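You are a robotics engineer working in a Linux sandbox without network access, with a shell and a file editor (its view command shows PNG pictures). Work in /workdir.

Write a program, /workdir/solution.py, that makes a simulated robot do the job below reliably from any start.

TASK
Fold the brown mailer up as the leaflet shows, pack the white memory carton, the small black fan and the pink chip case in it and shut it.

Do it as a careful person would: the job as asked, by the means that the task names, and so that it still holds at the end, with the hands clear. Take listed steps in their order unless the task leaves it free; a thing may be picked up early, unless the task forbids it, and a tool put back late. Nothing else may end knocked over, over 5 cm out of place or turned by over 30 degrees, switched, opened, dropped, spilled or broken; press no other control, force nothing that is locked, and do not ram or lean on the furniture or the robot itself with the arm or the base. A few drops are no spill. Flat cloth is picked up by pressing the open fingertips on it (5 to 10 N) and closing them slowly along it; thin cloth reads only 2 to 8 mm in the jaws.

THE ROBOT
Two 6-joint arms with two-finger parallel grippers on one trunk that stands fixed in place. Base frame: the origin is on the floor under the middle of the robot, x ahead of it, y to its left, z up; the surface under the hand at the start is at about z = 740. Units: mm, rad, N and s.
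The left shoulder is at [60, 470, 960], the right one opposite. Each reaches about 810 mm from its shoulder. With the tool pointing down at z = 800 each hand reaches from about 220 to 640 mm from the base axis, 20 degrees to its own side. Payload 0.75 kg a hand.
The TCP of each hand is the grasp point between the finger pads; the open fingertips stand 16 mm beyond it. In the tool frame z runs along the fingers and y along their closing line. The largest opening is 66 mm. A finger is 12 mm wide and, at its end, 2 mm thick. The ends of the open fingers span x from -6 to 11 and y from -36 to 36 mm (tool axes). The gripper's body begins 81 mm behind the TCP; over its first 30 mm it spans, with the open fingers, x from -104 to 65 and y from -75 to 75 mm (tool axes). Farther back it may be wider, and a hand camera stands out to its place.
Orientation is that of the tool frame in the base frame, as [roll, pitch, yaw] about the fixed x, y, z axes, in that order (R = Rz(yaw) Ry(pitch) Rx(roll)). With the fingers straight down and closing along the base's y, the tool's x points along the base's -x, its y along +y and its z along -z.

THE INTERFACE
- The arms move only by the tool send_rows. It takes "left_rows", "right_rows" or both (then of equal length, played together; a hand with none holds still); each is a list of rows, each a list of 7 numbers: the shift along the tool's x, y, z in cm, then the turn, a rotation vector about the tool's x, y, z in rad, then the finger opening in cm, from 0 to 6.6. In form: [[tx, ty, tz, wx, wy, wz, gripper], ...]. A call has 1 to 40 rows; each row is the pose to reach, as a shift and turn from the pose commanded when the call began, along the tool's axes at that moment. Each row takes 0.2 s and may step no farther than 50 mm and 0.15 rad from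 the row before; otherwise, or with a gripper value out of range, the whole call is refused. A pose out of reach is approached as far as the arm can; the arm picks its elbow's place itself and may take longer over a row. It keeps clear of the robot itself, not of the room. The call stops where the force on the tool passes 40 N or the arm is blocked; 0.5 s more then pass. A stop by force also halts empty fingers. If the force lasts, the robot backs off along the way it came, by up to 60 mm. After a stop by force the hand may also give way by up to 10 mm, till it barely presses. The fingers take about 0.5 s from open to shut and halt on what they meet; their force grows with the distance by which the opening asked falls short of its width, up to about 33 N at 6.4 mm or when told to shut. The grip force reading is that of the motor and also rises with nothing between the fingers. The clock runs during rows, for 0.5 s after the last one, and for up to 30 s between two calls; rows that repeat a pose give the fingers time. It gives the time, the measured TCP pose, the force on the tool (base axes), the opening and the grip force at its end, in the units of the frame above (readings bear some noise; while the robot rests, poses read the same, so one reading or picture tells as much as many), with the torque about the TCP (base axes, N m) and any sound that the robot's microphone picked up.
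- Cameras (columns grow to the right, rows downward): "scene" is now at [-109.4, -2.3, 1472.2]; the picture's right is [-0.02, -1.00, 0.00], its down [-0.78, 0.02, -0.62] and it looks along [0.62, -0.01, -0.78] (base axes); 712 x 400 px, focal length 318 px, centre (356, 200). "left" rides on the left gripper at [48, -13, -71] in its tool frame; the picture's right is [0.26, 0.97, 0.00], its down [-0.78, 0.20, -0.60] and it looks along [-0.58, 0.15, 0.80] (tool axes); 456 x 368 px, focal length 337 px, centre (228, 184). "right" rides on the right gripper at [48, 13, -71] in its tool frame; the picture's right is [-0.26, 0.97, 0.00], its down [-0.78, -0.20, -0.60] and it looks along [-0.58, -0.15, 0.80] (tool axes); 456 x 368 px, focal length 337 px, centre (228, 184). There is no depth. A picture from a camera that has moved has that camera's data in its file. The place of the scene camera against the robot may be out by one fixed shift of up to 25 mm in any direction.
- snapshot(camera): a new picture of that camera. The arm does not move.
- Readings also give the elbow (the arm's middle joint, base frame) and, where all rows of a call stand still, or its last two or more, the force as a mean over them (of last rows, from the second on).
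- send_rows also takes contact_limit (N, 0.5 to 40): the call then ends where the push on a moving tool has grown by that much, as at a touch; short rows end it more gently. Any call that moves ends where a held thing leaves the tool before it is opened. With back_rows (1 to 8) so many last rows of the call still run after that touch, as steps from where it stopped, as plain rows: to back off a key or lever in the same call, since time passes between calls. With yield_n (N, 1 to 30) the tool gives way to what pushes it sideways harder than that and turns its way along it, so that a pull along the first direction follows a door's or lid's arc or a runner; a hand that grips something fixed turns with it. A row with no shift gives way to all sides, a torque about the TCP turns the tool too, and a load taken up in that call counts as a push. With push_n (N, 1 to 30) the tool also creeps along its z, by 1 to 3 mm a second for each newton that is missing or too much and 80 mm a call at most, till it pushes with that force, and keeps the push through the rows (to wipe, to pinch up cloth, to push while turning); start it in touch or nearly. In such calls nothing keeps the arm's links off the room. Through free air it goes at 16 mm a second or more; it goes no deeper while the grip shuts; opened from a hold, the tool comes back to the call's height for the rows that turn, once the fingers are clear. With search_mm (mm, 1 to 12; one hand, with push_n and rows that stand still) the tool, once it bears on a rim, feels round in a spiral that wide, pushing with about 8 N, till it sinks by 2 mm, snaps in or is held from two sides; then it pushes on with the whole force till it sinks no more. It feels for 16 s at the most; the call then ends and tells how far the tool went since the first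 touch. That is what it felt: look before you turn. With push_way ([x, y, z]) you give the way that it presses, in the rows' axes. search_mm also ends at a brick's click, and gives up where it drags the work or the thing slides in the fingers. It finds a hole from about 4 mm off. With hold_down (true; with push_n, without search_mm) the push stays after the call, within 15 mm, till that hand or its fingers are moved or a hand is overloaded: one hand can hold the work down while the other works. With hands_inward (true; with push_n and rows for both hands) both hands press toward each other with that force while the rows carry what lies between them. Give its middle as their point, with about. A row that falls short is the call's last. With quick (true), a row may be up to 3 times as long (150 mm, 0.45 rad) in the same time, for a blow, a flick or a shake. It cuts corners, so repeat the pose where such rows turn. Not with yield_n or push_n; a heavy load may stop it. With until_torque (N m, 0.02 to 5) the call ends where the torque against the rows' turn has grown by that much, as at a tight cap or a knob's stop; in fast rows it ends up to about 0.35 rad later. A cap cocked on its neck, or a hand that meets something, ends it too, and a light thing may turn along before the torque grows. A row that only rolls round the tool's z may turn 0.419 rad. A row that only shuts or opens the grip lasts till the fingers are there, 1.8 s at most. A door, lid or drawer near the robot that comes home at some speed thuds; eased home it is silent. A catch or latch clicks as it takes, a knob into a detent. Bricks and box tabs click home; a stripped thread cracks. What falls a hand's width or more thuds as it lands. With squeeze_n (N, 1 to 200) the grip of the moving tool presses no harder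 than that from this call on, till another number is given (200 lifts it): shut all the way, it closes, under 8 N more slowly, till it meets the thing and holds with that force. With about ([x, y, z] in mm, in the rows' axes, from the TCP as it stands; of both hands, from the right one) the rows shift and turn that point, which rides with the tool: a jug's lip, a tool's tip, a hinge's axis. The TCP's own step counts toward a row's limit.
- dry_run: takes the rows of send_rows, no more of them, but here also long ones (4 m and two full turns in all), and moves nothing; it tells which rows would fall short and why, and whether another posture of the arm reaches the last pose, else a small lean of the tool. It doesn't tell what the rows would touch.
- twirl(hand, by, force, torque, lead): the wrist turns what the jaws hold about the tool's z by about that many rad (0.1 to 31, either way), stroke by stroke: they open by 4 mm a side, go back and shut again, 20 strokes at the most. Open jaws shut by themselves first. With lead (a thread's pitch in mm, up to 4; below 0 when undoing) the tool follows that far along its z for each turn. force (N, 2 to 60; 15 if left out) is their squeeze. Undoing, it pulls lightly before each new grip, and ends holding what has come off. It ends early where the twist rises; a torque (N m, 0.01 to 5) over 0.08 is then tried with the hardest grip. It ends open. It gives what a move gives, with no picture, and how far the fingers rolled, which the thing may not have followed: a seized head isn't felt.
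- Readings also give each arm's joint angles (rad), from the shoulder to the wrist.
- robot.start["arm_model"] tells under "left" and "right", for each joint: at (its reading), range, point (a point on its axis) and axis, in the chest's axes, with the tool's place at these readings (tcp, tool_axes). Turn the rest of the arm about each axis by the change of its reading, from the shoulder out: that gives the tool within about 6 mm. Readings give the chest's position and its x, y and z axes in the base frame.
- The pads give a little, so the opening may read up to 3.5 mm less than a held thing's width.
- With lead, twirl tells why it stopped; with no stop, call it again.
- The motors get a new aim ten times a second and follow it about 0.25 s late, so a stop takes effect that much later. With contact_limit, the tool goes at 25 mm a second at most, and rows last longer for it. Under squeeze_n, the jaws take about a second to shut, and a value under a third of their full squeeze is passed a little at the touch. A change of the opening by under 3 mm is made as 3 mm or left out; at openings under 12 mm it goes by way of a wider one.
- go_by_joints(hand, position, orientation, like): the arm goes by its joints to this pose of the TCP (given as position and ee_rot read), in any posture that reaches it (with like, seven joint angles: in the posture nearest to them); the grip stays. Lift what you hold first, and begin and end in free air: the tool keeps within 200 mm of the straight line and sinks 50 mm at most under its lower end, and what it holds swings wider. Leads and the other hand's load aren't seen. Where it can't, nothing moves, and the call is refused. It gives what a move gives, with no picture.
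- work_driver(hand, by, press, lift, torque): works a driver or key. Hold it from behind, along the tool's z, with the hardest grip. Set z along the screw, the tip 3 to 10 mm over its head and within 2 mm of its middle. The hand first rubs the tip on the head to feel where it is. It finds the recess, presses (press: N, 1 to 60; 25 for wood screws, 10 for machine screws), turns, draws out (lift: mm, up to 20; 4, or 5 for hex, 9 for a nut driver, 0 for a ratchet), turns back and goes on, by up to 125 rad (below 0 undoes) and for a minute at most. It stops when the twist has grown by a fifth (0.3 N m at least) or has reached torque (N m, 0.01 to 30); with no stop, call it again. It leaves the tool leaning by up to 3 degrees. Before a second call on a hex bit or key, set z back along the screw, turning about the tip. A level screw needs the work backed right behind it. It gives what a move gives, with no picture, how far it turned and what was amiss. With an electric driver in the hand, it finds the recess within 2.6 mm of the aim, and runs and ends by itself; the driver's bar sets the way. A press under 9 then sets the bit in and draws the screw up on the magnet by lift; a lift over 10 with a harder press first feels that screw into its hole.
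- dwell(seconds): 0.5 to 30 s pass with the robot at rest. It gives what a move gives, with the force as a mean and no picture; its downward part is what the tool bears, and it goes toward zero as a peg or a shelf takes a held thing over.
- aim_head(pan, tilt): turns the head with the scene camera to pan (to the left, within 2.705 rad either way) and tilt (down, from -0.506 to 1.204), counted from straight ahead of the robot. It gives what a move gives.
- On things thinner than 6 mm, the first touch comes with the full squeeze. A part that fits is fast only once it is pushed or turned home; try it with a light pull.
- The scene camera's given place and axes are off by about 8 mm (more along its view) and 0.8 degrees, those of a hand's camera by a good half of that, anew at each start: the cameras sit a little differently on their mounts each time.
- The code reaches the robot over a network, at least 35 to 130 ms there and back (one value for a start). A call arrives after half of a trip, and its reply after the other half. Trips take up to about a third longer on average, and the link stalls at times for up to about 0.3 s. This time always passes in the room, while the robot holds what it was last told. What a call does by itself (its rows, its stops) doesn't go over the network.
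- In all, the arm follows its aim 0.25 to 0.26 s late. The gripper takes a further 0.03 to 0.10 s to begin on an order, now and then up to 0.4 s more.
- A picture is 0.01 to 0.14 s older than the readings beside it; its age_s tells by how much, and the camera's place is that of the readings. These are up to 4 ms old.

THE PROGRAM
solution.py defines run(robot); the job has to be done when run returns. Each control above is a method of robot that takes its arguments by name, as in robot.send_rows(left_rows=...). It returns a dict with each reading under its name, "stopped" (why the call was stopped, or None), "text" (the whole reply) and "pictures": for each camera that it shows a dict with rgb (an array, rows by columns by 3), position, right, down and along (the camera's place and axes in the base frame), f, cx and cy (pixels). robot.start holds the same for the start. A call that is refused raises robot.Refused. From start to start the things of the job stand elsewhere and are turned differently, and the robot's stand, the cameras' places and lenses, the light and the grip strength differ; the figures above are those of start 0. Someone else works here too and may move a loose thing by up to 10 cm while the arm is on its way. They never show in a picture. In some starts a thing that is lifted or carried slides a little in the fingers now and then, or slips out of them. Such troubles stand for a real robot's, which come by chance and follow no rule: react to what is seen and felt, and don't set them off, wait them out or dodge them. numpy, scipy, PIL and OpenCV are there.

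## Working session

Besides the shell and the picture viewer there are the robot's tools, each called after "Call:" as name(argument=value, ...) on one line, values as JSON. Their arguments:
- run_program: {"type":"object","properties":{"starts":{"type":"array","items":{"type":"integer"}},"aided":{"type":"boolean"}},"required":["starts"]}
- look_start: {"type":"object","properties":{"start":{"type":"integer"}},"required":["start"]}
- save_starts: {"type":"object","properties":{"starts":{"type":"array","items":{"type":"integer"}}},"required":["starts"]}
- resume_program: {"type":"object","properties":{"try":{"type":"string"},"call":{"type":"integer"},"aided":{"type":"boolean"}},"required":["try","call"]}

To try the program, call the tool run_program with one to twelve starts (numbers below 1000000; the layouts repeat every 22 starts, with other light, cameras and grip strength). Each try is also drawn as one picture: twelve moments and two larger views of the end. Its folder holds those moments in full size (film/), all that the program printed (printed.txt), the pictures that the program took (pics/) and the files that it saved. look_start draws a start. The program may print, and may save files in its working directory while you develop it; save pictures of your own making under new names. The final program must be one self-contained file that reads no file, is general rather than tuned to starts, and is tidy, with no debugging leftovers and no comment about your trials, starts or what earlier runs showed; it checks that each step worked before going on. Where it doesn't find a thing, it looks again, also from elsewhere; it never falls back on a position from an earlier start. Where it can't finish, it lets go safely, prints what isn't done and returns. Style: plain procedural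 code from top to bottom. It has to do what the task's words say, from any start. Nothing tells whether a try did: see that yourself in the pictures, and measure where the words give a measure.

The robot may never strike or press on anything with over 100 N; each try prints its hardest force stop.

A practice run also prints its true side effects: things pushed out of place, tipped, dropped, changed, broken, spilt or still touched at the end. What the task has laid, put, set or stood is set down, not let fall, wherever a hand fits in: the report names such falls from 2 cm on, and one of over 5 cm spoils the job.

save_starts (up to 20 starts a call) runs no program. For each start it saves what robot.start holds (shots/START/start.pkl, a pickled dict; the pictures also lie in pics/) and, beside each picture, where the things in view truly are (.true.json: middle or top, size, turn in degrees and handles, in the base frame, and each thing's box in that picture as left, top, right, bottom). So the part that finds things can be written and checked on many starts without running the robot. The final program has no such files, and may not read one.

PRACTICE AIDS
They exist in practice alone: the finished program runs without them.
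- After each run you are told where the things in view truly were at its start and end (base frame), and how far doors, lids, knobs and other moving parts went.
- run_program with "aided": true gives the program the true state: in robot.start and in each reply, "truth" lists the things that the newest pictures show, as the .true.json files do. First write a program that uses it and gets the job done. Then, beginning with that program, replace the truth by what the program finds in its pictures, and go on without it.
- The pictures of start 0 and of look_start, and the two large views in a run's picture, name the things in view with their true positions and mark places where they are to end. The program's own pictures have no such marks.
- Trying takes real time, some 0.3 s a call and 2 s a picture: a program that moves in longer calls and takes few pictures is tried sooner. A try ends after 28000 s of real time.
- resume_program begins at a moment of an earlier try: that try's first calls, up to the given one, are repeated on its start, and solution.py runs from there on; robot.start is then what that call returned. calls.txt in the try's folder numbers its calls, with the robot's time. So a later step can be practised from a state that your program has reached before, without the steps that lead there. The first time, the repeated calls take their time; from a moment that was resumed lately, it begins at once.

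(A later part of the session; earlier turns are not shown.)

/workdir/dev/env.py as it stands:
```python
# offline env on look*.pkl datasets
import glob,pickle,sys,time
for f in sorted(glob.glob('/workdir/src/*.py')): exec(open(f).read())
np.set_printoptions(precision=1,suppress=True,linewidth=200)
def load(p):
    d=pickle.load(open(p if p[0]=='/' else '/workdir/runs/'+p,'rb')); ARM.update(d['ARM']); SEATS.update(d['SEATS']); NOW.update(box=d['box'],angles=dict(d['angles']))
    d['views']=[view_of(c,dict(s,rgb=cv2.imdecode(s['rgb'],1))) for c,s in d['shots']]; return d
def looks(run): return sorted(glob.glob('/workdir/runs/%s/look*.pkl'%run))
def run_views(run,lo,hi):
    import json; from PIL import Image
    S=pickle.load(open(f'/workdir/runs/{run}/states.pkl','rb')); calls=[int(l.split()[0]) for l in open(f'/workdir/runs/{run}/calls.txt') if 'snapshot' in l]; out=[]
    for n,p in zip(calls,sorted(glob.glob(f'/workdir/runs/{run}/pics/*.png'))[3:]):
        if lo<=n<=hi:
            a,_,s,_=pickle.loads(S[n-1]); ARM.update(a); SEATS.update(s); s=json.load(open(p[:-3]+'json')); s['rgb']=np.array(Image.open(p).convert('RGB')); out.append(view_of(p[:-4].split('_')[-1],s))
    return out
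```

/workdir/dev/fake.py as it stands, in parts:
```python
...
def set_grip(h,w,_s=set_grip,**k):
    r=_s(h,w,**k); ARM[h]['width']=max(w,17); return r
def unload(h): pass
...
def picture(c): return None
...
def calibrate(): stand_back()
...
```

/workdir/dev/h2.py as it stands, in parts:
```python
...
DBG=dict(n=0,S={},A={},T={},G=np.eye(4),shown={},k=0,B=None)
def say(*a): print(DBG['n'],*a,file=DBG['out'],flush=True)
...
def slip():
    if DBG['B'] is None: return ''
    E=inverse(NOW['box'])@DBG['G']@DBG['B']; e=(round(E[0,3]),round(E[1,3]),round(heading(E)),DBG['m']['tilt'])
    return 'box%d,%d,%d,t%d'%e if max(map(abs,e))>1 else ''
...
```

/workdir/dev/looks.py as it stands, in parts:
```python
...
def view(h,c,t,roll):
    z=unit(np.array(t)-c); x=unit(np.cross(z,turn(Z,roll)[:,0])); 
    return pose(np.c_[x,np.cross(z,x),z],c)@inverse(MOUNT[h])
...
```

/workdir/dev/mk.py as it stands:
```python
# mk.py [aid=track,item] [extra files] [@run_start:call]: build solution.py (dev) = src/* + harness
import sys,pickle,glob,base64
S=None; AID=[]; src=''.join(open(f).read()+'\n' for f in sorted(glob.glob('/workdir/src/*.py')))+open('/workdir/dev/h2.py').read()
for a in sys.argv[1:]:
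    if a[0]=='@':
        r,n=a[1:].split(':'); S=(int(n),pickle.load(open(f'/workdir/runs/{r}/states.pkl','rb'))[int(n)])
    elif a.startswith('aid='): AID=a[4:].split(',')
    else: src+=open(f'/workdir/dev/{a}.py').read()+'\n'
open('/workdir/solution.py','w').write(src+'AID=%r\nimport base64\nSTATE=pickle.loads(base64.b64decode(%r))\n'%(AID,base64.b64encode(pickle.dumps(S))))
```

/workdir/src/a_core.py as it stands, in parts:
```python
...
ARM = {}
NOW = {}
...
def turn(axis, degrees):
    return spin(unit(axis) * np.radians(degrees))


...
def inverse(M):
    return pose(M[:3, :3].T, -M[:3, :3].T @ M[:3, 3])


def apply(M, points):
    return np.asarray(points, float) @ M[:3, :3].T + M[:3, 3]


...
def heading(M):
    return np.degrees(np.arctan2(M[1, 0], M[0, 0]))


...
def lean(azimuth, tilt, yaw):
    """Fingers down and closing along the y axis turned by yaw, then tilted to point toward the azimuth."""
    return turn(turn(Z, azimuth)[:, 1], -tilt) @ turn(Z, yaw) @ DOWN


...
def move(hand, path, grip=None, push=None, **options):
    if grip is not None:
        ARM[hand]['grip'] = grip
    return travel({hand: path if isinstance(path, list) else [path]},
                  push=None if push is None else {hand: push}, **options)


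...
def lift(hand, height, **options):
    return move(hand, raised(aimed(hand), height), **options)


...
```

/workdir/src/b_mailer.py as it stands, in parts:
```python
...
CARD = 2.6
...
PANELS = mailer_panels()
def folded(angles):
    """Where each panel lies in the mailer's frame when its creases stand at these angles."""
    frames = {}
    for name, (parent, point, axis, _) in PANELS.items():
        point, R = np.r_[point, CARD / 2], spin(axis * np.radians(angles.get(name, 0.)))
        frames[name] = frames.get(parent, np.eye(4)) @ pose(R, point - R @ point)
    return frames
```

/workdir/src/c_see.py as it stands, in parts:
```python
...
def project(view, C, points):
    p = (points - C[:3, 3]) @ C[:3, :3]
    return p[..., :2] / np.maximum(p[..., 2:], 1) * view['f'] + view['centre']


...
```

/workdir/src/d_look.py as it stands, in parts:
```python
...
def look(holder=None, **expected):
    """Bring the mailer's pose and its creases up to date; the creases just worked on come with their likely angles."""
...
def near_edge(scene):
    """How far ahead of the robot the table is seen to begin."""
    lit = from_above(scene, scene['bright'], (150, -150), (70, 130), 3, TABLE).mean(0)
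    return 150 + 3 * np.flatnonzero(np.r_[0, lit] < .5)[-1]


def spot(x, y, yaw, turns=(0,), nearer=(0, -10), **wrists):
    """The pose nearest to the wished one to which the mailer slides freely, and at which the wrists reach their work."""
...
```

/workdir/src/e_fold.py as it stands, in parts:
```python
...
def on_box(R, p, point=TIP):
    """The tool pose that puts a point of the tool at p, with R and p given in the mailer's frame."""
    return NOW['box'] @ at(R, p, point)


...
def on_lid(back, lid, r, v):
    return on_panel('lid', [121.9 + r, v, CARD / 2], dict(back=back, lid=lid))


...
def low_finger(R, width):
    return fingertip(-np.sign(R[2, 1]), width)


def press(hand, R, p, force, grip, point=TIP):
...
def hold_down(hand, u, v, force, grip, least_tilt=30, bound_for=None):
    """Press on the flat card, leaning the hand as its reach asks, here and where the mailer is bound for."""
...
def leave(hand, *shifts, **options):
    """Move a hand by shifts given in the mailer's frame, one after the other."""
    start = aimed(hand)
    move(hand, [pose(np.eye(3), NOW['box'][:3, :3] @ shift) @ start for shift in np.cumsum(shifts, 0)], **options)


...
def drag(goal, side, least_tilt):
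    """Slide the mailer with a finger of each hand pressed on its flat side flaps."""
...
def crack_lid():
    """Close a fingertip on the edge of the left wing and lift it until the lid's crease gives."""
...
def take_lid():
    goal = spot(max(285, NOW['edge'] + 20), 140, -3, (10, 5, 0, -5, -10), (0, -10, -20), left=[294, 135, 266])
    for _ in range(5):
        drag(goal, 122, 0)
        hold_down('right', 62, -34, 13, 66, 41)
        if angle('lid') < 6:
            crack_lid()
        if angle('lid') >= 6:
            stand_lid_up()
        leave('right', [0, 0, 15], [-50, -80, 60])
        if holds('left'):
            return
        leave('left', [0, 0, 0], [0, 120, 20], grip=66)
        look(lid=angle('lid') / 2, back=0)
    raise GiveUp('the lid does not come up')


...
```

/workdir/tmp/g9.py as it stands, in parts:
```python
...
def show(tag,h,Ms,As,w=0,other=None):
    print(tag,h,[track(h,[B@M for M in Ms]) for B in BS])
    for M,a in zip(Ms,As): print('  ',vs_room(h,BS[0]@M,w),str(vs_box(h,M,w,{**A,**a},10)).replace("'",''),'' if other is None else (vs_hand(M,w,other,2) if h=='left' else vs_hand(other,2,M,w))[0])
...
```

```bash
cd /workdir; grep -n -A22 "^def crack_lid" runs/067_start3/solution.py | head -30;  grep -n -A18 "^def take_lid" runs/067_start3/solution.py; grep -n -A18 "^def stand_lid_up" runs/067_start3/solution.py; for r in 069_start9 069_start12 ; do echo == $r; grep -nE "crack_lid" runs/$r/out.txt | cut -c1-130 | head -24; done
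```

```text
784:def crack_lid():
785-    """Close a fingertip on the edge of the left wing and lift it until the lid's crease gives."""
786-    R, inward, edge = lean(199, 4, 109), turn(Z, 199)[:, 0], np.array([220.8, 113, 0])
787-    hold_down('right', 0, -30, 17, 66)
788-    press('left', R, edge - 4 * inward - 1.5 * Z, 1, 66, low_finger(R, 66))
789-    unload('left')
790-    set_grip('left', 20, rest=3, squeeze_n=10)
791-    u, v, _ = edge + 19 * inward
792-    move('left', [on_box(lean(199, min(25, 4 + 1.5 * a), 109),
793-                         [59, np.interp(a, [10, 35], [v, 110]), 0] + np.interp(a, [10, 35], [u - 59, 140]) * turn(Y, -a)[:, 0],
794-                         low_finger(R, 20)) for a in range(3, 46, 3)], step=4, rest=0)
795-    lift('left', 30)
796-    look('right', lid=14, back=0)
797-
798-
799-def stand_lid_up():
800-    """Push the raised wing's edge up with one finger, slide along to the lid and pinch it."""
801-    contact = low_finger(lean(199, 22, 109), 50) - 16 * Z
802-    path = []
803-    for a in np.linspace(np.clip(angle('back') + angle('lid'), 11, 80), 90, 17):
804-        R = lean(np.interp(a, [20, 80], [199, 180]), np.interp(a, [40, 90], [22, 0]), np.interp(a, [20, 80], [109, 90]))
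805-        back = np.interp(a, [10, 60, 90], [0, 10, 14])
806-        path.append(on_box(R, on_lid(back, a - back, np.interp(a, [10, 30], [96, 94]), 113), contact))
817:def take_lid():
818-    for _ in range(5):
819-        if angle('back') + angle('lid') < 6:
820-            lay_out()
821-            crack_lid()
822-        else:
823-            hold_down('right', 0, -30, 17, 66)
824-        if angle('back') + angle('lid') >= 6:
825-            stand_lid_up()
826-        leave('right', [0, 0, 15], [-30, -80, 60])
827-        if holds('left'):
828-            return
829-        leave('left', [0, 0, 0], [0, 120, 20], grip=66)
830-        look(lid=angle('lid') / 2, back=0)
831-    raise GiveUp('the lid does not come up')
832-
833-
834-def crease_front():
835-    """With the front wall pressed flat, lift the base by the lid: that breaks the front crease."""
799:def stand_lid_up():
800-    """Push the raised wing's edge up with one finger, slide along to the lid and pinch it."""
801-    contact = low_finger(lean(199, 22, 109), 50) - 16 * Z
802-    path = []
803-    for a in np.linspace(np.clip(angle('back') + angle('lid'), 11, 80), 90, 17):
804-        R = lean(np.interp(a, [20, 80], [199, 180]), np.interp(a, [40, 90], [22, 0]), np.interp(a, [20, 80], [109, 90]))
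805-        back = np.interp(a, [10, 60, 90], [0, 10, 14])
806-        path.append(on_box(R, on_lid(back, a - back, np.interp(a, [10, 30], [96, 94]), 113), contact))
807-    outside = pose(np.eye(3), NOW['box'][:3, :3] @ [16, 2, -1.5]) @ path[0]
808-    swing('left', pose(np.eye(3), 65 * Z) @ outside, path, grip=50, squeeze_n=200)
809-    place('left', outside, tolerance=2)
810-    move('left', path, step=10, rest=0)
811-    R = lean(0, 0, 90)
812-    move('left', [on_box(R, on_lid(14, 76, 94, 48), contact), on_box(R, [122, 48, 96])], step=15)
813-    set_grip('left', 0, rest=2)
814-    NOW['angles'].update(back=7, lid=82)
815-
816-
817-def take_lid():
== 069_start9
18:69 crack_lid:4 l 192,108,55 g65.8/0 F-7,2,2  box2,3,0,t0
19:72 crack_lid:4e1.3 l 196,104,7 g65.8/0 F-2,-0,-5  box2,3,0,t0
20:73 crack_lid:4 l 196,104,1 g64.9/0 F-11,4,13  box2,3,0,t0
21:74 crack_lid:4 l 196,104,1 g64.9/0 F0,-1,10  box2,3,0,t0
22:75 crack_lid:5 l 196,104,1 g65.5/0 F5,-3,-2  box2,3,0,t0
23:76 crack_lid:6 l 204,115,4 g25.5/7 F13,3,-3  box-2,2,2,t0
24:77 crack_lid:7 l 175,108,56 g14.3/0 F10,-2,-3  box-6,0,3,t0
25:78 crack_lid:11 l 174,108,85 g14.3/0 F-0,-0,-4  box-6,0,3,t0
26:82 LOOK 3 crack_lid:12 t171 (282,186,-0) was box-6,0,3,t0 lid=0 bw=0 | err   True 0s
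34:98 crack_lid:4 l 192,108,56 g65.8/0 F-8,3,2  box2,3,0,t0
35:102 crack_lid:4e1.5 l 196,106,8 g65.8/0 F3,-1,-5  box2,3,0,t0
36:103 crack_lid:4 l 195,105,1 g65.1/0 F-3,2,12  box2,3,0,t0
37:104 crack_lid:4 l 195,105,1 g65.1/0 F-2,1,6  box2,3,0,t0
38:105 crack_lid:5 l 195,105,1 g65.8/0 F7,-2,-5  box2,3,0,t0
39:106 crack_lid:6 l 205,117,7 g20.0/7 F8,7,-3 lid=4 box-3,1,2,t0
40:107 crack_lid:7 l 174,108,58 g14.7/0 F11,-3,-3 lid=0 box-4,0,3,t0
41:108 crack_lid:11 l 172,108,88 g14.7/0 F-0,0,-4  box-4,0,3,t0
42:112 LOOK 5 crack_lid:12 t228 (278,186,3) was box-4,0,3,t0 lid=0 bw=0 | err   True 0s
61:149 crack_lid:4 l 192,106,55 g66.0/0 F-7,3,3  box1,2,0,t0
62:153 crack_lid:4e0.5 l 196,105,8 g66.0/0 F0,-0,-4  box1,2,0,t0
63:154 crack_lid:4 l 196,104,1 g65.1/0 F-12,4,12  box1,2,0,t0
64:155 crack_lid:4 l 196,104,1 g65.3/0 F-4,1,7  box1,2,0,t0
65:156 crack_lid:5 l 195,105,1 g66.0/0 F0,1,-4  box1,2,0,t0
66:157 crack_lid:6 l 198,105,6 g13.8/0 F6,-2,-3  box-3,0,2,t0
== 069_start12
29:92 crack_lid:4 l 191,108,54 g65.7/0 F-10,5,1  box2,2,1,t0
30:96 crack_lid:4e1.2 l 195,105,8 g65.7/0 F-3,1,-4  box2,3,1,t0
31:97 crack_lid:4 l 196,105,1 g65.1/0 F-14,7,13  box2,3,1,t0
32:98 crack_lid:4 l 196,105,1 g65.4/0 F-5,5,4  box2,3,1,t0
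33:99 crack_lid:5 l 196,105,1 g65.7/0 F3,-2,-3  box2,3,1,t0
34:100 crack_lid:6 l 206,115,6 g24.2/8 F16,1,-3 lid=3 box-1,2,2,t0
35:101 crack_lid:7 l 175,108,58 g14.3/0 F14,-5,-3  box-3,2,3,t0
36:102 crack_lid:11 l 173,107,87 g14.3/0 F-1,1,-4  box-3,2,3,t0
37:106 LOOK 4 crack_lid:12 t206 (272,95,-1) was box-3,2,3,t0 lid=2 bw=-0 | err   True 0s
45:122 crack_lid:4 l 193,107,55 g66.0/0 F-7,4,1  
46:126 crack_lid:4e0.9 l 197,105,8 g66.0/0 F5,-2,-4  
47:127 crack_lid:4 l 198,104,1 g65.7/0 F0,1,13  
48:128 crack_lid:4 l 198,104,1 g65.7/0 F0,0,5  
49:129 crack_lid:5 l 198,104,1 g66.0/0 F6,-2,-4  
50:130 crack_lid:6 l 205,107,6 g33.8/8 F5,0,-2  
51:131 crack_lid:7 l 182,115,61 g15.2/3 F17,-2,-1 lid=38 Lw=9 box-4,0,2,t0
52:132 crack_lid:11 l 174,108,86 g14.3/0 F-1,1,-5 lid=14 Lw=0 box-4,0,2,t0
53:136 LOOK 6 crack_lid:12 t264 (268,95,1) was box-4,0,2,t0 lid=14 bw=-0 | err   True 0s
```

```bash
cd /workdir; cat > dev/e26.py <<'E'
def truth_now():
    NOW['box']=DBG['G']@DBG['B']
def scoop(tilt,out,close,squeeze,width,path):
    R, inward, edge = lean(199, tilt, 109), turn(Z, 199)[:, 0], np.array([220.8, 113, 0])
    press('left', R, edge - out * inward - 3 * Z, 2, 66, low_finger(R, 66))
    unload('left')
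    set_grip('left', close, rest=3, squeeze_n=squeeze); w=ARM['left']['width']; a0=DBG['A'].get('lid',0); s0=slip()
    move('left', [on_box(lean(199, t, 109), edge+d*inward+z*Z, low_finger(R, width)) for t,d,z in path], grip=width, step=4, rest=0)
    r='w%.0f lid%.0f %s -> w%.0f lid%.0f bw%.0f %s'%(w,a0,s0,ARM['left']['width'],DBG['A'].get('lid',0),DBG['A'].get('back',0),slip())
    move('left', on_box(lean(199,8,109),edge-4*inward+12*Z,low_finger(R,66)),grip=66,squeeze_n=200)
    lift('left',30)
    return r
OLD=(4,5,20,10,20,[(8.5,19,7.5),(13,20,15),(17.5,21,22.5),(19,21.5,26)])
WIDE=(4,5,42,10,32,[(9,14,2),(13,17,7),(17,19,15),(21,20,26)])
SOFT=(4,5,42,6,32,[(9,12,2),(13,15,7),(17,17,15),(21,19,26)])
STEEP=(8,5,36,10,32,[(12,16,3),(16,18,8),(20,19,15),(24,20,26)])
HA,HB,HC=(0,-30,18,66,30),(62,-34,13,66,41),(62,-34,19,66,41)
VAR=[('A-old',HA,OLD),('B-wide',HB,WIDE),('C-old',HC,OLD),('B-soft',HB,SOFT),('C-wide',HC,WIDE),('C-steep',HC,STEEP)]
def do_job():
    calibrate(); NOW['angles']={}; NOW['edge']=near_edge(picture('scene')); look()
    goal = spot(max(285, NOW['edge'] + 20), 140, -3, (10, 5, 0, -5, -10), (0, -10, -20), left=[294, 135, 266])
    k0=int(NOW['box'][0,3])
    for k in range(18):
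        rest=inverse(NOW['box'])@goal
        if k==0 or np.linalg.norm(rest[:2,3])>18 or abs(heading(rest))>9: look(); drag(goal,122,0)
        name,h,s=VAR[(k+k0)%6]; a=DBG['A'].get('lid',0)
        try:
            hold_down('right',*h); f=np.linalg.norm(NOW['reply']['right_force'])
            say('TRIAL',name,'rest%.1f hold%.0f'%(a,f),scoop(*s))
        except GiveUp as e: say('TRIAL',name,e)
        leave('right',[0,0,15],[-10,-20,40]); truth_now()
        if DBG['A'].get('lid',0)>5: break
E
python3 dev/mk.py aid=track,item e26
```

```text
(no output)
```

Call:
run_program(starts=[9,3,12,0], aided=true)

```text
start 9: the program ran to its end; ended at 844 s after 544 calls; force stops 0; side effects: none; picture: runs/070_start9/film.png
truly, at the start (base frame, mm): brown mailer middle [295.0, 278.0, 741.0], turned -87.0 degrees; white memory carton middle [445.0, -147.0, 756.0], turned 27.0 degrees; brown mailer inside top [299.0, 278.0, 743.0], turned -87.0 degrees; small black fan middle [483.0, -223.0, 756.0], turned 31.0 degrees; pink chip case middle [408.0, -74.0, 756.0], turned 22.0 degrees; order board middle [445.0, -147.0, 744.0], turned 27.0 degrees; brown mailer right inner wall middle [304.0, 79.0, 741.0], turned to 0.0 degrees (shut 90.0, open 0.0); brown mailer back wall middle [386.0, 282.0, 741.0], turned to -0.0 degrees (shut 90.0, open 0.0); brown mailer right back ear middle [390.0, 161.0, 741.0], turned to 0.0 degrees (shut 90.0, open 0.0); brown mailer right outer wall middle [301.0, 148.0, 741.0], turned to -0.0 degrees (shut 90.0, open 0.0); brown mailer right wall top middle [303.0, 113.0, 741.0], turned to 0.0 degrees (shut 90.0, open 0.0); brown mailer lid middle [475.0, 286.0, 741.0], turned to -0.0 degrees (shut 90.0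, open 0.0); brown mailer right lid wing middle [480.0, 175.0, 741.0], turned to 0.0 degrees (shut 90.0, open 0.0); brown mailer front wall middle [205.0, 274.0, 741.0], turned to 0.0 degrees (shut 90.0, open 0.0); brown mailer right front ear middle [212.0, 153.0, 741.0], turned to -0.0 degrees (shut 90.0, open 0.0); brown mailer left back ear middle [379.0, 403.0, 741.0], turned to 0.0 degrees (shut 90.0, open 0.0)
truly, at the end (base frame, mm): brown mailer middle [271.0, 163.0, 742.0], turned -90.0 degrees; brown mailer inside top [275.0, 163.0, 743.0], turned -90.0 degrees; brown mailer left lid wing middle [452.0, 273.0, 742.0], turned to 0.7 degrees (shut 90.0, open 0.0); brown mailer right back ear middle [361.0, 41.0, 742.0], turned to 0.4 degrees (shut 90.0, open 0.0); brown mailer back wall middle [362.0, 163.0, 741.0], turned to -0.0 degrees (shut 90.0, open 0.0); brown mailer right outer wall middle [271.0, 33.0, 742.0], turned to 0.1 degrees (shut 90.0, open 0.0); brown mailer lid middle [451.0, 163.0, 742.0], turned to 0.4 degrees (shut 90.0, open 0.0); brown mailer left back ear middle [361.0, 284.0, 742.0], turned to 0.3 degrees (shut 90.0, open 0.0); brown mailer tuck flap middle [536.0, 163.0, 742.0], turned to 0.2 degrees (shut 90.0, open 0.0); brown mailer right wall top middle [271.0, -2.0, 742.0], turned to 0.3 degrees (shut 90.0, open 0.0); brown mailer right lid wing middle [452.0, 52.0, 742.0], turned to 0.3 degrees (shut 90.0, open 0.0); brown mailer right inner wall middle [271.0, -36.0, 742.0], turned to -0.0 degrees (shut 90.0, open 0.0); brown mailer front wall middle [181.0, 163.0, 742.0], turned to 0.1 degrees (shut 90.0, open 0.0); brown mailer left outer wall middle [272.0, 293.0, 742.0], turned to 0.2 degrees (shut 90.0, open 0.0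); brown mailer left wall top middle [272.0, 328.0, 742.0], turned to 0.3 degrees (shut 90.0, open 0.0); brown mailer left inner wall middle [272.0, 362.0, 742.0], turned to -0.1 degrees (shut 90.0, open 0.0)
truly, parts that move: brown mailer right inner wall turns from 90 (shut) to 0 (open) degrees: 0 at the start, 0 to 0.2 on the way, -0 at the end; brown mailer back wall turns from 90 (shut) to 0 (open) degrees: -0 at the start, -0 to 5.1 on the way, -0 at the end; brown mailer right back ear turns from 90 (shut) to 0 (open) degrees: 0 at the start, -0.1 to 0.5 on the way, 0.4 at the end; brown mailer right outer wall turns from 90 (shut) to 0 (open) degrees: -0 at the start, -0 to 0.3 on the way, 0.1 at the end; brown mailer right wall top turns from 90 (shut) to 0 (open) degrees: 0 at the start, 0 to 0.4 on the way, 0.3 at the end; brown mailer lid turns from 90 (shut) to 0 (open) degrees: -0 at the start, -0.2 to 15.2 on the way, 0.4 at the end; brown mailer right lid wing turns from 90 (shut) to 0 (open) degrees: 0 at the start, 0 to 1.3 on the way, 0.3 at the end; brown mailer front wall turns from 90 (shut) to 0 (open) degrees: 0 at the start, 0 to 0.3 on the way, 0.1 at the end

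start 3: the program ran to its end; ended at 795 s after 519 calls; force stops 0; side effects: none; picture: runs/070_start3/film.png
truly, at the start (base frame, mm): brown mailer middle [407.0, 193.0, 741.0], turned -90.0 degrees; white memory carton middle [469.0, -188.0, 756.0], turned -84.0 degrees; brown mailer inside top [411.0, 193.0, 743.0], turned -90.0 degrees; small black fan middle [385.0, -197.0, 756.0], turned -80.0 degrees; pink chip case middle [551.0, -179.0, 756.0], turned -89.0 degrees; brown mailer front wall middle [317.0, 193.0, 741.0], turned to 0.0 degrees (shut 90.0, open 0.0); brown mailer right outer wall middle [408.0, 63.0, 741.0], turned to -0.0 degrees (shut 90.0, open 0.0); brown mailer right front ear middle [318.0, 72.0, 741.0], turned to -0.0 degrees (shut 90.0, open 0.0); brown mailer back wall middle [498.0, 194.0, 741.0], turned to -0.0 degrees (shut 90.0, open 0.0); brown mailer right wall top middle [408.0, 29.0, 741.0], turned to 0.0 degrees (shut 90.0, open 0.0); brown mailer left front ear middle [318.0, 314.0, 741.0], turned to -0.0 degrees (shut 90.0, open 0.0); brown mailer left outer wall middle [407.0, 323.0, 741.0], turned to -0.0 degrees (shut 90.0, open 0.0); brown mailer right back ear middle [497.0, 73.0, 741.0], turned to 0.0 degrees (shut 90.0, open 0.0); brown mailer right inner wall middle [408.0, -6.0, 741.0], turned to 0.0 degrees (shut 90.0, open 0.0); order board middle [469.0, -188.0, 744.0], turned -84.0 degrees; brown mailer left back ear middle [496.0, 315.0, 741.0], turned to 0.0 degrees (shut 90.0, open 0.0)
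truly, at the end (base frame, mm): brown mailer middle [276.0, 148.0, 742.0], turned -85.0 degrees; brown mailer inside top [280.0, 148.0, 743.0], turned -85.0 degrees; small black fan middle [385.0, -197.0, 756.0], turned -80.0 degrees; pink chip case middle [551.0, -179.0, 756.0], turned -89.0 degrees; brown mailer left lid wing middle [445.0, 275.0, 742.0], turned to 0.4 degrees (shut 90.0, open 0.0); brown mailer right back ear middle [376.0, 36.0, 742.0], turned to 0.1 degrees (shut 90.0, open 0.0); brown mailer back wall middle [367.0, 156.0, 741.0], turned to -0.0 degrees (shut 90.0, open 0.0); brown mailer right outer wall middle [288.0, 18.0, 742.0], turned to 0.0 degrees (shut 90.0, open 0.0); brown mailer lid middle [455.0, 165.0, 742.0], turned to 0.0 degrees (shut 90.0, open 0.0); brown mailer left back ear middle [354.0, 277.0, 742.0], turned to 0.3 degrees (shut 90.0, open 0.0); brown mailer right wall top middle [292.0, -16.0, 742.0], turned to 0.2 degrees (shut 90.0, open 0.0); brown mailer tuck flap middle [540.0, 173.0, 742.0], turned to 0.1 degrees (shut 90.0, open 0.0); brown mailer right lid wing middle [466.0, 55.0, 742.0], turned to 0.4 degrees (shut 90.0, open 0.0); brown mailer right inner wall middle [295.0, -50.0, 742.0], turned to -0.1 degrees (shut 90.0, open 0.0); brown mailer right front ear middle [199.0, 19.0, 742.0], turned to 0.0 degrees (shut 90.0, open 0.0); brown mailer front wall middle [186.0, 139.0, 742.0], turned to 0.2 degrees (shut 90.0, open 0.0)
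truly, parts that move: brown mailer front wall turns from 90 (shut) to 0 (open) degrees: 0 at the start, 0 to 0.3 on the way, 0.2 at the end; brown mailer right outer wall turns from 90 (shut) to 0 (open) degrees: -0 at the start, -0 to 0.3 on the way, 0 at the end; brown mailer right front ear turns from 90 (shut) to 0 (open) degrees: -0 at the start, -0 to -0 on the way, 0 at the end; brown mailer back wall turns from 90 (shut) to 0 (open) degrees: -0 at the start, -0 to 4.7 on the way, -0 at the end; brown mailer right wall top turns from 90 (shut) to 0 (open) degrees: 0 at the start, 0 to 0.5 on the way, 0.2 at the end; brown mailer left front ear turns from 90 (shut) to 0 (open) degrees: -0 at the start, -0 to -0 on the way, 0 at the end; brown mailer left outer wall turns from 90 (shut) to 0 (open) degrees: -0 at the start, -0 to 0.2 on the way, 0 at the end; brown mailer right back ear turns from 90 (shut) to 0 (open) degrees: 0 at the start, 0 to 0.1 on the way, 0.1 at the end

start 12: the program ran to its end; ended at 848 s after 558 calls; force stops 0; side effects: none; picture: runs/070_start12/film.png
truly, at the start (base frame, mm): brown mailer middle [299.0, 90.0, 742.0], turned -69.0 degrees; white memory carton middle [403.0, -336.0, 756.0], turned 160.0 degrees; brown mailer inside top [303.0, 92.0, 743.0], turned -69.0 degrees; small black fan middle [432.0, -256.0, 756.0], turned 164.0 degrees; pink chip case middle [376.0, -414.0, 756.0], turned 155.0 degrees; brown mailer right outer wall middle [346.0, -31.0, 742.0], turned to -0.0 degrees (shut 90.0, open 0.0); brown mailer back wall middle [384.0, 123.0, 742.0], turned to 0.2 degrees (shut 90.0, open 0.0); brown mailer right back ear middle [426.0, 10.0, 742.0], turned to -0.0 degrees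 (shut 90.0, open 0.0); brown mailer right wall top middle [359.0, -63.0, 742.0], turned to 0.0 degrees (shut 90.0, open 0.0); brown mailer front wall middle [215.0, 57.0, 742.0], turned to 0.0 degrees (shut 90.0, open 0.0); brown mailer right front ear middle [260.0, -55.0, 742.0], turned to 0.0 degrees (shut 90.0, open 0.0); brown mailer right inner wall middle [372.0, -95.0, 742.0], turned to 0.0 degrees (shut 90.0, open 0.0); brown mailer right lid wing middle [507.0, 53.0, 742.0], turned to -0.0 degrees (shut 90.0, open 0.0); brown mailer lid middle [466.0, 155.0, 742.0], turned to 0.3 degrees (shut 90.0, open 0.0); order board middle [403.0, -336.0, 744.0], turned 160.0 degrees; brown mailer left back ear middle [338.0, 235.0, 742.0], turned to -0.0 degrees (shut 90.0, open 0.0)
truly, at the end (base frame, mm): brown mailer middle [277.0, 90.0, 741.0], turned -88.0 degrees; white memory carton middle [403.0, -336.0, 756.0], turned 160.0 degrees; brown mailer inside top [281.0, 90.0, 743.0], turned -88.0 degrees; small black fan middle [432.0, -256.0, 756.0], turned 164.0 degrees; pink chip case middle [376.0, -414.0, 756.0], turned 155.0 degrees; brown mailer left lid wing middle [453.0, 206.0, 742.0], turned to 0.5 degrees (shut 90.0, open 0.0); brown mailer back wall middle [367.0, 93.0, 742.0], turned to 0.0 degrees (shut 90.0, open 0.0); brown mailer right back ear middle [370.0, -28.0, 742.0], turned to 0.1 degrees (shut 90.0, open 0.0); brown mailer right outer wall middle [281.0, -40.0, 742.0], turned to 0.0 degrees (shut 90.0, open 0.0); brown mailer left back ear middle [362.0, 214.0, 742.0], turned to 0.3 degrees (shut 90.0, open 0.0); brown mailer lid middle [456.0, 96.0, 742.0], turned to 0.3 degrees (shut 90.0, open 0.0); brown mailer right wall top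 middle [282.0, -75.0, 742.0], turned to 0.2 degrees (shut 90.0, open 0.0); brown mailer tuck flap middle [541.0, 99.0, 743.0], turned to 1.5 degrees (shut 90.0, open 0.0); brown mailer right lid wing middle [460.0, -14.0, 742.0], turned to 0.1 degrees (shut 90.0, open 0.0); brown mailer right inner wall middle [283.0, -109.0, 742.0], turned to -0.1 degrees (shut 90.0, open 0.0); brown mailer front wall middle [186.0, 87.0, 742.0], turned to 0.1 degrees (shut 90.0, open 0.0)
truly, parts that move: brown mailer right outer wall turns from 90 (shut) to 0 (open) degrees: -0 at the start, -0 to -0 on the way, 0 at the end; brown mailer back wall turns from 90 (shut) to 0 (open) degrees: 0.2 at the start, 0 to 0.5 on the way, 0 at the end; brown mailer right back ear turns from 90 (shut) to 0 (open) degrees: -0 at the start, -0.1 to 0.2 on the way, 0.1 at the end; brown mailer right wall top turns from 90 (shut) to 0 (open) degrees: 0 at the start, 0 to 0.4 on the way, 0.2 at the end; brown mailer front wall turns from 90 (shut) to 0 (open) degrees: 0 at the start, 0 to 0.1 on the way, 0.1 at the end; brown mailer right front ear turns from 90 (shut) to 0 (open) degrees: 0 at the start, 0 to 0 on the way, 0 at the end; brown mailer right inner wall turns from 90 (shut) to 0 (open) degrees: 0 at the start, -0.1 to 0 on the way, -0.1 at the end; brown mailer right lid wing turns from 90 (shut) to 0 (open) degrees: -0 at the start, -0 to 0.1 on the way, 0.1 at the end

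start 0: the program ran to its end; ended at 815 s after 520 calls; force stops 0; side effects: none; picture: runs/070_start0/film.png
truly, at the start (base frame, mm): brown mailer middle [340.0, 214.0, 741.0], turned -112.0 degrees; white memory carton middle [370.0, -131.0, 756.0], turned -86.0 degrees; brown mailer inside top [343.0, 213.0, 743.0], turned -112.0 degrees; small black fan middle [285.0, -136.0, 756.0], turned -82.0 degrees; pink chip case middle [451.0, -126.0, 756.0], turned -91.0 degrees; brown mailer back wall middle [423.0, 180.0, 741.0], turned to -0.0 degrees (shut 90.0, open 0.0); order board middle [370.0, -131.0, 744.0], turned -86.0 degrees; brown mailer right inner wall middle [264.0, 30.0, 741.0], turned to 0.0 degrees (shut 90.0, open 0.0); brown mailer front wall middle [256.0, 248.0, 741.0], turned to 0.0 degrees (shut 90.0, open 0.0); brown mailer right wall top middle [277.0, 62.0, 741.0], turned to 0.0 degrees (shut 90.0, open 0.0); brown mailer left outer wall middle [389.0, 335.0, 741.0], turned to -0.0 degrees (shut 90.0, open 0.0); brown mailer right outer wall middle [290.0, 94.0, 741.0], turned to -0.0 degrees (shut 90.0, open 0.0); brown mailer left back ear middle [468.0, 293.0, 741.0], turned to 0.0 degrees (shut 90.0, open 0.0); brown mailer right back ear middle [376.0, 69.0, 741.0], turned to 0.0 degrees (shut 90.0, open 0.0); brown mailer left front ear middle [303.0, 360.0, 741.0], turned to -0.0 degrees (shut 90.0, open 0.0); brown mailer lid middle [506.0, 147.0, 741.0], turned to -0.0 degrees (shut 90.0, open 0.0)
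truly, at the end (base frame, mm): brown mailer middle [281.0, 172.0, 741.0], turned -90.0 degrees; white memory carton middle [370.0, -131.0, 756.0], turned -86.0 degrees; brown mailer inside top [285.0, 172.0, 743.0], turned -90.0 degrees; small black fan middle [285.0, -137.0, 756.0], turned -82.0 degrees; brown mailer left lid wing middle [461.0, 283.0, 742.0], turned to 0.7 degrees (shut 90.0, open 0.0); brown mailer right back ear middle [370.0, 51.0, 742.0], turned to 0.1 degrees (shut 90.0, open 0.0); brown mailer right outer wall middle [281.0, 42.0, 742.0], turned to 0.0 degrees (shut 90.0, open 0.0); brown mailer back wall middle [371.0, 173.0, 741.0], turned to 0.0 degrees (shut 90.0, open 0.0); brown mailer lid middle [460.0, 173.0, 742.0], turned to 0.0 degrees (shut 90.0, open 0.0); brown mailer right wall top middle [281.0, 8.0, 742.0], turned to 0.5 degrees (shut 90.0, open 0.0); brown mailer left back ear middle [370.0, 294.0, 742.0], turned to 0.3 degrees (shut 90.0, open 0.0); brown mailer tuck flap middle [545.0, 173.0, 742.0], turned to 0.1 degrees (shut 90.0, open 0.0); brown mailer right inner wall middle [281.0, -27.0, 742.0], turned to 0.2 degrees (shut 90.0, open 0.0); brown mailer right lid wing middle [461.0, 62.0, 742.0], turned to 0.4 degrees (shut 90.0, open 0.0); brown mailer front wall middle [190.0, 172.0, 742.0], turned to 0.1 degrees (shut 90.0, open 0.0); brown mailer left outer wall middle [280.0, 302.0, 742.0], turned to 0.1 degrees (shut 90.0, open 0.0)
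truly, parts that move: brown mailer back wall turns from 90 (shut) to 0 (open) degrees: -0 at the start, -0 to 5.1 on the way, 0 at the end; brown mailer right inner wall turns from 90 (shut) to 0 (open) degrees: 0 at the start, 0 to 0.3 on the way, 0.2 at the end; brown mailer front wall turns from 90 (shut) to 0 (open) degrees: 0 at the start, 0 to 0.2 on the way, 0.1 at the end; brown mailer right wall top turns from 90 (shut) to 0 (open) degrees: 0 at the start, 0 to 1.2 on the way, 0.5 at the end; brown mailer left outer wall turns from 90 (shut) to 0 (open) degrees: -0 at the start, -0 to 0.2 on the way, 0.1 at the end; brown mailer right outer wall turns from 90 (shut) to 0 (open) degrees: -0 at the start, -0.1 to 0.5 on the way, 0 at the end; brown mailer left back ear turns from 90 (shut) to 0 (open) degrees: 0 at the start, -0.1 to 0.3 on the way, 0.3 at the end; brown mailer right back ear turns from 90 (shut) to 0 (open) degrees: 0 at the start, 0 to 0.1 on the way, 0.1 at the end
```

```bash
cd /workdir; for r in 9 3 0 12; do echo == $r; grep TRIAL runs/070_start$r/out.txt | cut -d' ' -f3- | sed 's/box//g;s/,t0//g;s/rest//;s/hold/h/' | sort -s -k1,1; done
```

```text
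== 9
A-old 0.0 h18 w24 lid2 -3,2,1 -> w22 lid6 bw5 -4,2,1
A-old 0.3 h2 w21 lid0 -15,-9,1 -> w21 lid0 bw-0 -18,-10,2
A-old 0.3 h6 w20 lid2 -9,-4,2 -> w20 lid1 bw-0 -12,-6,3
B-soft 0.0 h14 w42 lid1  -> w33 lid12 bw0 -4,0,2
B-soft 0.4 h15 w44 lid2  -> w35 lid13 bw0 -2,1,1
B-soft 0.2 h15 w42 lid2 -2,2,2 -> w35 lid12 bw0 -4,1,2
B-wide -0.2 h17 w42 lid2 0,3,0 -> w33 lid13 bw0 -4,2,1
B-wide 0.2 h15 w42 lid2 -2,2,1 -> w33 lid13 bw0 -5,0,2
B-wide 0.6 h15 w42 lid2 0,3,1 -> w34 lid13 bw0 -3,2,3
C-old 0.4 h24 w25 lid3 -2,2,1 -> w21 lid13 bw0 -4,2,2
C-old 0.4 h22 w22 lid5 -2,2,2 -> w21 lid14 bw0 -3,2,2
C-old 0.2 h20 w22 lid4 -3,1,1 -> w22 lid13 bw0 -3,1,1
C-steep -0.0 h23 w38 lid3 -1,2,1 -> w33 lid13 bw0 -3,2,2
C-steep 0.5 h21 w37 lid4 -2,2,0 -> w34 lid14 bw0 -4,1,1
C-steep 0.1 h24 w37 lid4 -1,2,0 -> w34 lid14 bw0 -2,2,1
C-wide 0.3 h23 w43 lid3 0,2,1 -> w34 lid15 bw0 -2,2,2
C-wide 0.3 h19 w42 lid2 0,2,0 -> w34 lid13 bw0 -3,2,1
C-wide 0.0 h22 w42 lid2  -> w33 lid12 bw0 -3,1,2
== 3
A-old 0.3 h20 w22 lid1 -2,3,2 -> w22 lid5 bw4 -3,3,2
A-old 0.0 h18 w24 lid2 -2,2,1 -> w22 lid5 bw5 -3,2,1
A-old 0.4 h22 w19 lid0 0,2,0 -> w19 lid-0 bw0 0,2,0
B-soft -0.0 h17 w44 lid1 0,3,1 -> w35 lid10 bw0 -2,2,2
B-soft 0.4 h14 w43 lid1 1,3,0 -> w41 lid10 bw1 0,3,1
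B-soft 0.3 h17 w44 lid2 0,2,0 -> w36 lid12 bw0 -2,2,1
B-wide -0.3 h14 w43 lid0  -> w34 lid11 bw0 -4,0,2
B-wide -0.3 h13 w43 lid2 -1,2,1 -> w34 lid12 bw0 -3,1,2
B-wide -0.0 h17 w43 lid1 1,2,1 -> w34 lid12 bw0 -1,2,2
C-old 0.1 h24 w22 lid4 -2,1,1 -> w22 lid13 bw0 -2,1,1
C-old 0.3 h20 w22 lid3  -> w22 lid13 bw0 
C-old 0.0 h21 w22 lid4 -1,2,1 -> w22 lid14 bw0 -1,2,1
C-steep -0.0 h29 w37 lid2  -> w34 lid13 bw0 -2,1,1
C-steep 0.0 h23 w38 lid4  -> w34 lid14 bw0 -2,0,1
C-steep 0.0 h23 w37 lid3  -> w34 lid13 bw0 
C-wide 0.0 h24 w43 lid1 0,2,1 -> w34 lid12 bw0 -2,2,2
C-wide 0.0 h21 w43 lid1  -> w34 lid10 bw0 -2,1,2
C-wide 0.1 h22 w43 lid1 1,2,0 -> w35 lid12 bw0 
== 0
A-old -0.0 h24 w22 lid1 -2,1,1 -> w22 lid6 bw5 -3,1,1
A-old 0.4 h16 w29 lid2 -2,2,1 -> w22 lid5 bw4 -4,1,2
A-old 0.0 h15 w22 lid1 -6,1,1 -> w22 lid5 bw5 -6,1,1
B-soft 0.0 h16 w43 lid1 2,4,1 -> w33 lid-0 bw0 1,4,1
B-soft 0.2 h19 w43 lid1 1,4,0 -> w34 lid12 bw1 -2,4,2
B-soft -0.0 h20 w42 lid0 1,4,0 -> w33 lid0 bw0 1,4,0
B-wide 0.3 h18 w44 lid1 1,4,1 -> w34 lid13 bw0 -1,4,1
B-wide -0.1 h19 w43 lid2 1,3,0 -> w33 lid12 bw1 -1,3,2
B-wide -0.2 h17 w42 lid2 1,2,0 -> w34 lid12 bw1 -1,2,1
C-old 0.2 h26 w29 lid2 -1,2,1 -> w22 lid12 bw0 -2,1,2
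C-old -0.0 h26 w23 lid3 -2,1,1 -> w22 lid13 bw0 -3,1,1
C-old 0.0 h19 w26 lid3 0,4,1 -> w22 lid13 bw0 -1,3,2
C-steep -0.0 h24 w38 lid4 0,2,1 -> w33 lid14 bw0 -1,2,1
C-steep 0.2 h21 w37 lid0 2,2,-1 -> w33 lid0 bw0 2,2,-1
C-steep 0.0 h24 w37 lid2 0,4,1 -> w33 lid13 bw0 -2,4,2
C-wide 0.0 h21 w42 lid3  -> w33 lid14 bw0 
C-wide 0.0 h22 w42 lid2  -> w34 lid14 bw0 
C-wide 0.0 h20 w43 lid0 0,3,0 -> w31 lid0 bw0 0,3,0
== 12
A-old 1.0 h3 w21 lid1 -13,-8,1 -> w21 lid0 bw0 -16,-9,1
A-old 0.2 h5 w21 lid0 -15,-9,1 -> w21 lid0 bw-0 -15,-10,2
A-old 0.0 h4 w20 lid0 -15,-8,1 -> w20 lid0 bw-0 -16,-8,1
B-soft 0.5 h19 w42 lid1 0,3,1 -> w36 lid12 bw0 -2,3,2
B-soft 0.3 h18 w43 lid1 0,2,0 -> w36 lid12 bw0 -2,1,1
B-soft 0.3 h20 w44 lid1 0,2,0 -> w38 lid10 bw0 -2,2,1
B-wide 0.5 h21 w42 lid2 0,2,1 -> w33 lid14 bw0 -2,1,2
B-wide 0.0 h19 w43 lid2 1,3,1 -> w33 lid13 bw0 -2,2,2
B-wide 0.0 h19 w42 lid2 1,4,1 -> w34 lid13 bw0 -2,3,3
C-old 0.4 h23 w31 lid2 0,2,1 -> w22 lid13 bw0 -2,2,2
C-old 0.3 h26 w31 lid2 0,2,1 -> w21 lid13 bw0 -1,2,2
C-old 0.8 h25 w22 lid4  -> w20 lid0 bw0 
C-steep 1.0 h26 w37 lid4 0,3,0 -> w34 lid14 bw0 -1,3,1
C-steep 0.4 h23 w37 lid3 2,2,1 -> w34 lid14 bw0 1,2,1
C-steep 0.0 h19 w37 lid0 1,2,0 -> w31 lid0 bw0 1,2,0
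C-wide 1.1 h23 w43 lid2 0,2,0 -> w34 lid14 bw0 -1,2,1
C-wide 0.2 h25 w43 lid2 1,2,0 -> w34 lid14 bw0 -1,2,1
C-wide 0.1 h22 w42 lid1 1,3,1 -> w34 lid13 bw0 -1,2,2
```

```bash
cd /workdir; cat tmp/ed.py; python3 - <<'E'
exec(open('/workdir/tmp/ed.py').read())
s=open('/workdir/src/e_fold.py').read()
a=s.index('def crack_lid'); b=s.index('def stand_lid_up')
s=s[:a]+'''def crack_lid():
    """Close a fingertip on the edge of the left wing and lift it until the lid's crease gives."""
    R = lean(199, 4, 109)
    press('left', R, [225.5, 114.6, -3], 2, 66, low_finger(R, 66))
    unload('left')
    set_grip('left', 42, rest=3, squeeze_n=10)
    arc = ((1, 86, 9), (4, 83, 13), (10, 82, 17), (18, 84, 21), (26, 84, 25), (34, 84, 25), (42, 85, 25), (50, 86, 25))
    move('left', [on_box(lean(199, tilt, 109), on_lid(0, lid, r, np.interp(lid, [15, 45], [107, 110])) - Z, low_finger(R, 32))
                  for lid, r, tilt in arc], grip=32, step=4, rest=0)
    lift('left', 35)
    look('right', lid=16, back=0)


'''+s[b:]
s=s.replace("hold_down('right', 62, -34, 13, 66, 41)","hold_down('right', 62, -34, 15, 66, 41)")
open('/workdir/src/e_fold.py','w').write(s)
E
for r in 068_start14 ; do grep -E "LOOK|ITEM" runs/$r/out.txt | cut -c1-110; done; ls runs/06[6-9]*/look*.pkl runs/070*/look*.pkl | cut -d/ -f2 | uniq -c
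```

```text
def sub(f,a,b):
    f='/workdir/'+f
    s=open(f).read(); assert s.count(a)==1,(f,a,s.count(a)); open(f,'w').write(s.replace(a,b))
40 LOOK 1 do_job:4 t94 (407,172,2) was   | err   True 0s
59 LOOK 2 drag:16 t123 (338,162,4) was box6,1,-3,t0  | err   True 0s
81 LOOK 3 crack_lid:11 t169 (340,167,4) was box2,5,0,t0 lid=-0 bw=0 | err   True 0s
88 LOOK 4 take_lid:13 t179 (339,166,4) was  lid=-0 bw=-0 | err   True 0s
109 LOOK 5 drag:16 t208 (334,159,6) was box2,-1,-1,t0  | err   True 0s
130 LOOK 6 crack_lid:11 t254 (332,163,8) was box-2,4,2,t0 lid=10 bw=-0 | err   True 0s
145 LOOK 7 fold_walls:3 t281 (421,166,-14) was box-5,-3,1,t0 bw=5 lid=82 | err   True 0s
160 LOOK 8 crease_front:11 t311 (416,166,-14) was box-5,-1,0,t0 fw=31 bw=1 lid=87 | err   True 0s
165 LOOK 9 fold_walls:6 t315 (370,160,-9) was box2,0,-1,t0 bw=2 lid=87 | err   True 0s
180 LOOK 10 raise_back:7 t336 (352,160,-9) was box-18,-3,0,t0 bw=125 lid=-43 | err   True 0s
198 LOOK 11 overfold_back:12 t386 (342,159,-9) was box-10,-3,0,t0 bw=93 lid=-16 Lb=-42 Rb=-42 | err   True 0s
219 LOOK 12 drag:16 t416 (412,140,-21) was box-3,-1,2,t0  | err   True 0s
232 LOOK 13 fold_sides:2 t433 (410,138,-21) was box4,11,1,t0 fw=88 | err   True 0s
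251 LOOK 14 fold_side:3 t484 (408,138,-20) was box-2,-1,1,t0 Rf=88 Rb=90 | err   True 0s
265 LOOK 15 fold_side:9 t513 (356,90,-1) was box1,-2,-1,t0 Ro=48 | err   True 0s
294 LOOK 16 fold_sides:7 t557 (363,101,-5) was box-2,-4,0,t0 fw=88 bw=91 lid=-14 | err   True 0s
313 LOOK 17 fold_side:3 t624 (363,103,-5) was box0,2,0,t0 Lf=100 Lb=94 | err   True 0s
326 LOOK 18 fold_side:9 t648 (362,100,-5) was box-1,-3,0,t0 Lo=48 | err   True 0s
351 LOOK 19 pack_all:5 t690 (354,57,27) was box-2,2,0,t0 fw=90 bw=91 lid=-15 | err   True 0s
354 ITEM 20 find_item:2 memory carton [ 513.1 -231.5  748. ] -85 1.00 err (array([0., 0., 0.]), 0)
359 ITEM 21 pick:9 memory carton [ 513.1 -231.5  748. ] -85 1.00 err (array([0., 0., 0.]), 0)
376 ITEM 23 find_item:2 fan [ 428.1 -239.8  748. ] -81 1.00 err (array([0., 0., 0.]), 0)
381 ITEM 24 pick:9 fan [ 428.1 -239.8  748. ] -81 1.00 err (array([0., 0., 0.]), 0)
403 ITEM 26 find_item:2 chip case [ 595.1 -223.3  748. ] -90 1.00 err (array([0., 0., 0.]), 0)
410 ITEM 27 pick:9 chip case [ 595.1 -223.3  748. ] -90 1.00 err (array([0., 0., 0.]), 0)
421 ITEM 28 find_item:2 chip case [ 593.1 -223.3  748. ] -90 1.00 err (array([0., 0., 0.]), 0)
426 ITEM 29 pick:9 chip case [ 593.1 -223.3  748. ] -90 1.00 err (array([0., 0., 0.]), 0)
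450 LOOK 31 pack_all:10 t859 (353,49,28) was box-5,-7,1,t0  | err   True 0s
464 LOOK 32 shut:4 t883 (356,82,-5) was box-4,-3,0,t0  | err   True 0s
482 LOOK 33 fold_wing:21 t921 (356,79,-5) was box0,-3,0,t0 lid=-4 Lw=97 | err   True 0s
488 LOOK 34 shut:8 t926 (356,79,-5) was  lid=-8 | err   True 0s
508 LOOK 35 fold_wing:21 t967 (355,81,-5) was box-1,2,0,t0 lid=-4 Rw=99 | err   True 0s
518 LOOK 36 fold_tuck:10 t977 (390,100,0) was box-18,0,0,t0 lid=-11 | err   True 0s
534 LOOK 37 fold_tuck:17 t1005 (393,103,-1) was box3,3,-1,t0 lid=6 tk=55 bw=90 | err   True 0s
550 LOOK 38 shut_lid:20 t1033 (394,104,-1) was  lid=81 tk=97 bw=90 | err   True 0s
      5 066_start0
      7 066_start14
     10 066_start19
     11 066_start3
     14 066_start6
      9 066_start9
     12 067_start0
      5 067_start12
     27 067_start14
      9 067_start19
     11 067_start3
      9 067_start9
     33 068_start0
     33 068_start12
     38 068_start14
     16 068_start3
     35 068_start6
     13 068_start9
      7 069_start12
     12 069_start19
     13 069_start3
     14 069_start9
      8 070_start0
     10 070_start12
      8 070_start3
     11 070_start9
```

```bash
cd /workdir; cat > dev/show.py <<'E'
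def wire(view,box,angles,img,col,k=1):
    F=folded(angles)
    for n,(_,_,_,o) in PANELS.items():
        P=apply(box@F[n],np.c_[o,np.full(len(o),CARD/2)]); uv=project(view,view['eye'],P)
        cv2.polylines(img,[(uv*k*8+(k-1)*4).astype(np.int32)],True,col,1,cv2.LINE_AA,3)
def tile(d,states,crop=True):
    out=[]
    for v in d['views']:
        im=np.ascontiguousarray(v['rgb'].clip(0,255).astype(np.uint8))
        if v['camera']=='scene':
            c=project(v,v['eye'],apply(d['true_box'],[40,0,30])).astype(int); im=cv2.resize(im,None,fx=2,fy=2,interpolation=cv2.INTER_CUBIC)
            for b,a,col in states: wire(v,b,a,im,col,2)
            im=cv2.getRectSubPix(im,(456,368),tuple(map(float,c*2)))
        else:
            for b,a,col in states: wire(v,b,a,im,col)
        out.append(im)
    return np.hstack(out)
def save(rows,p='/workdir/tmp/a.png',s=1):
    im=np.vstack(rows); cv2.imwrite(p,cv2.resize(im,None,fx=s,fy=s,interpolation=cv2.INTER_AREA)[...,::-1])
E
cat > tmp/v.py <<'E'
exec(open('/workdir/dev/env.py').read()); exec(open('/workdir/dev/show.py').read())
L=looks(sys.argv[1]); rows=[]
for k in sys.argv[2].split(','):
    d=load(L[int(k)-1]); rows.append(tile(d,[(d['true_box'],d['true_angles'],(0,255,0))] if len(sys.argv)<4 else []))
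save(rows)
E
python3 tmp/v.py 068_start14 6,8,10,11
```

```text
(no output)
```

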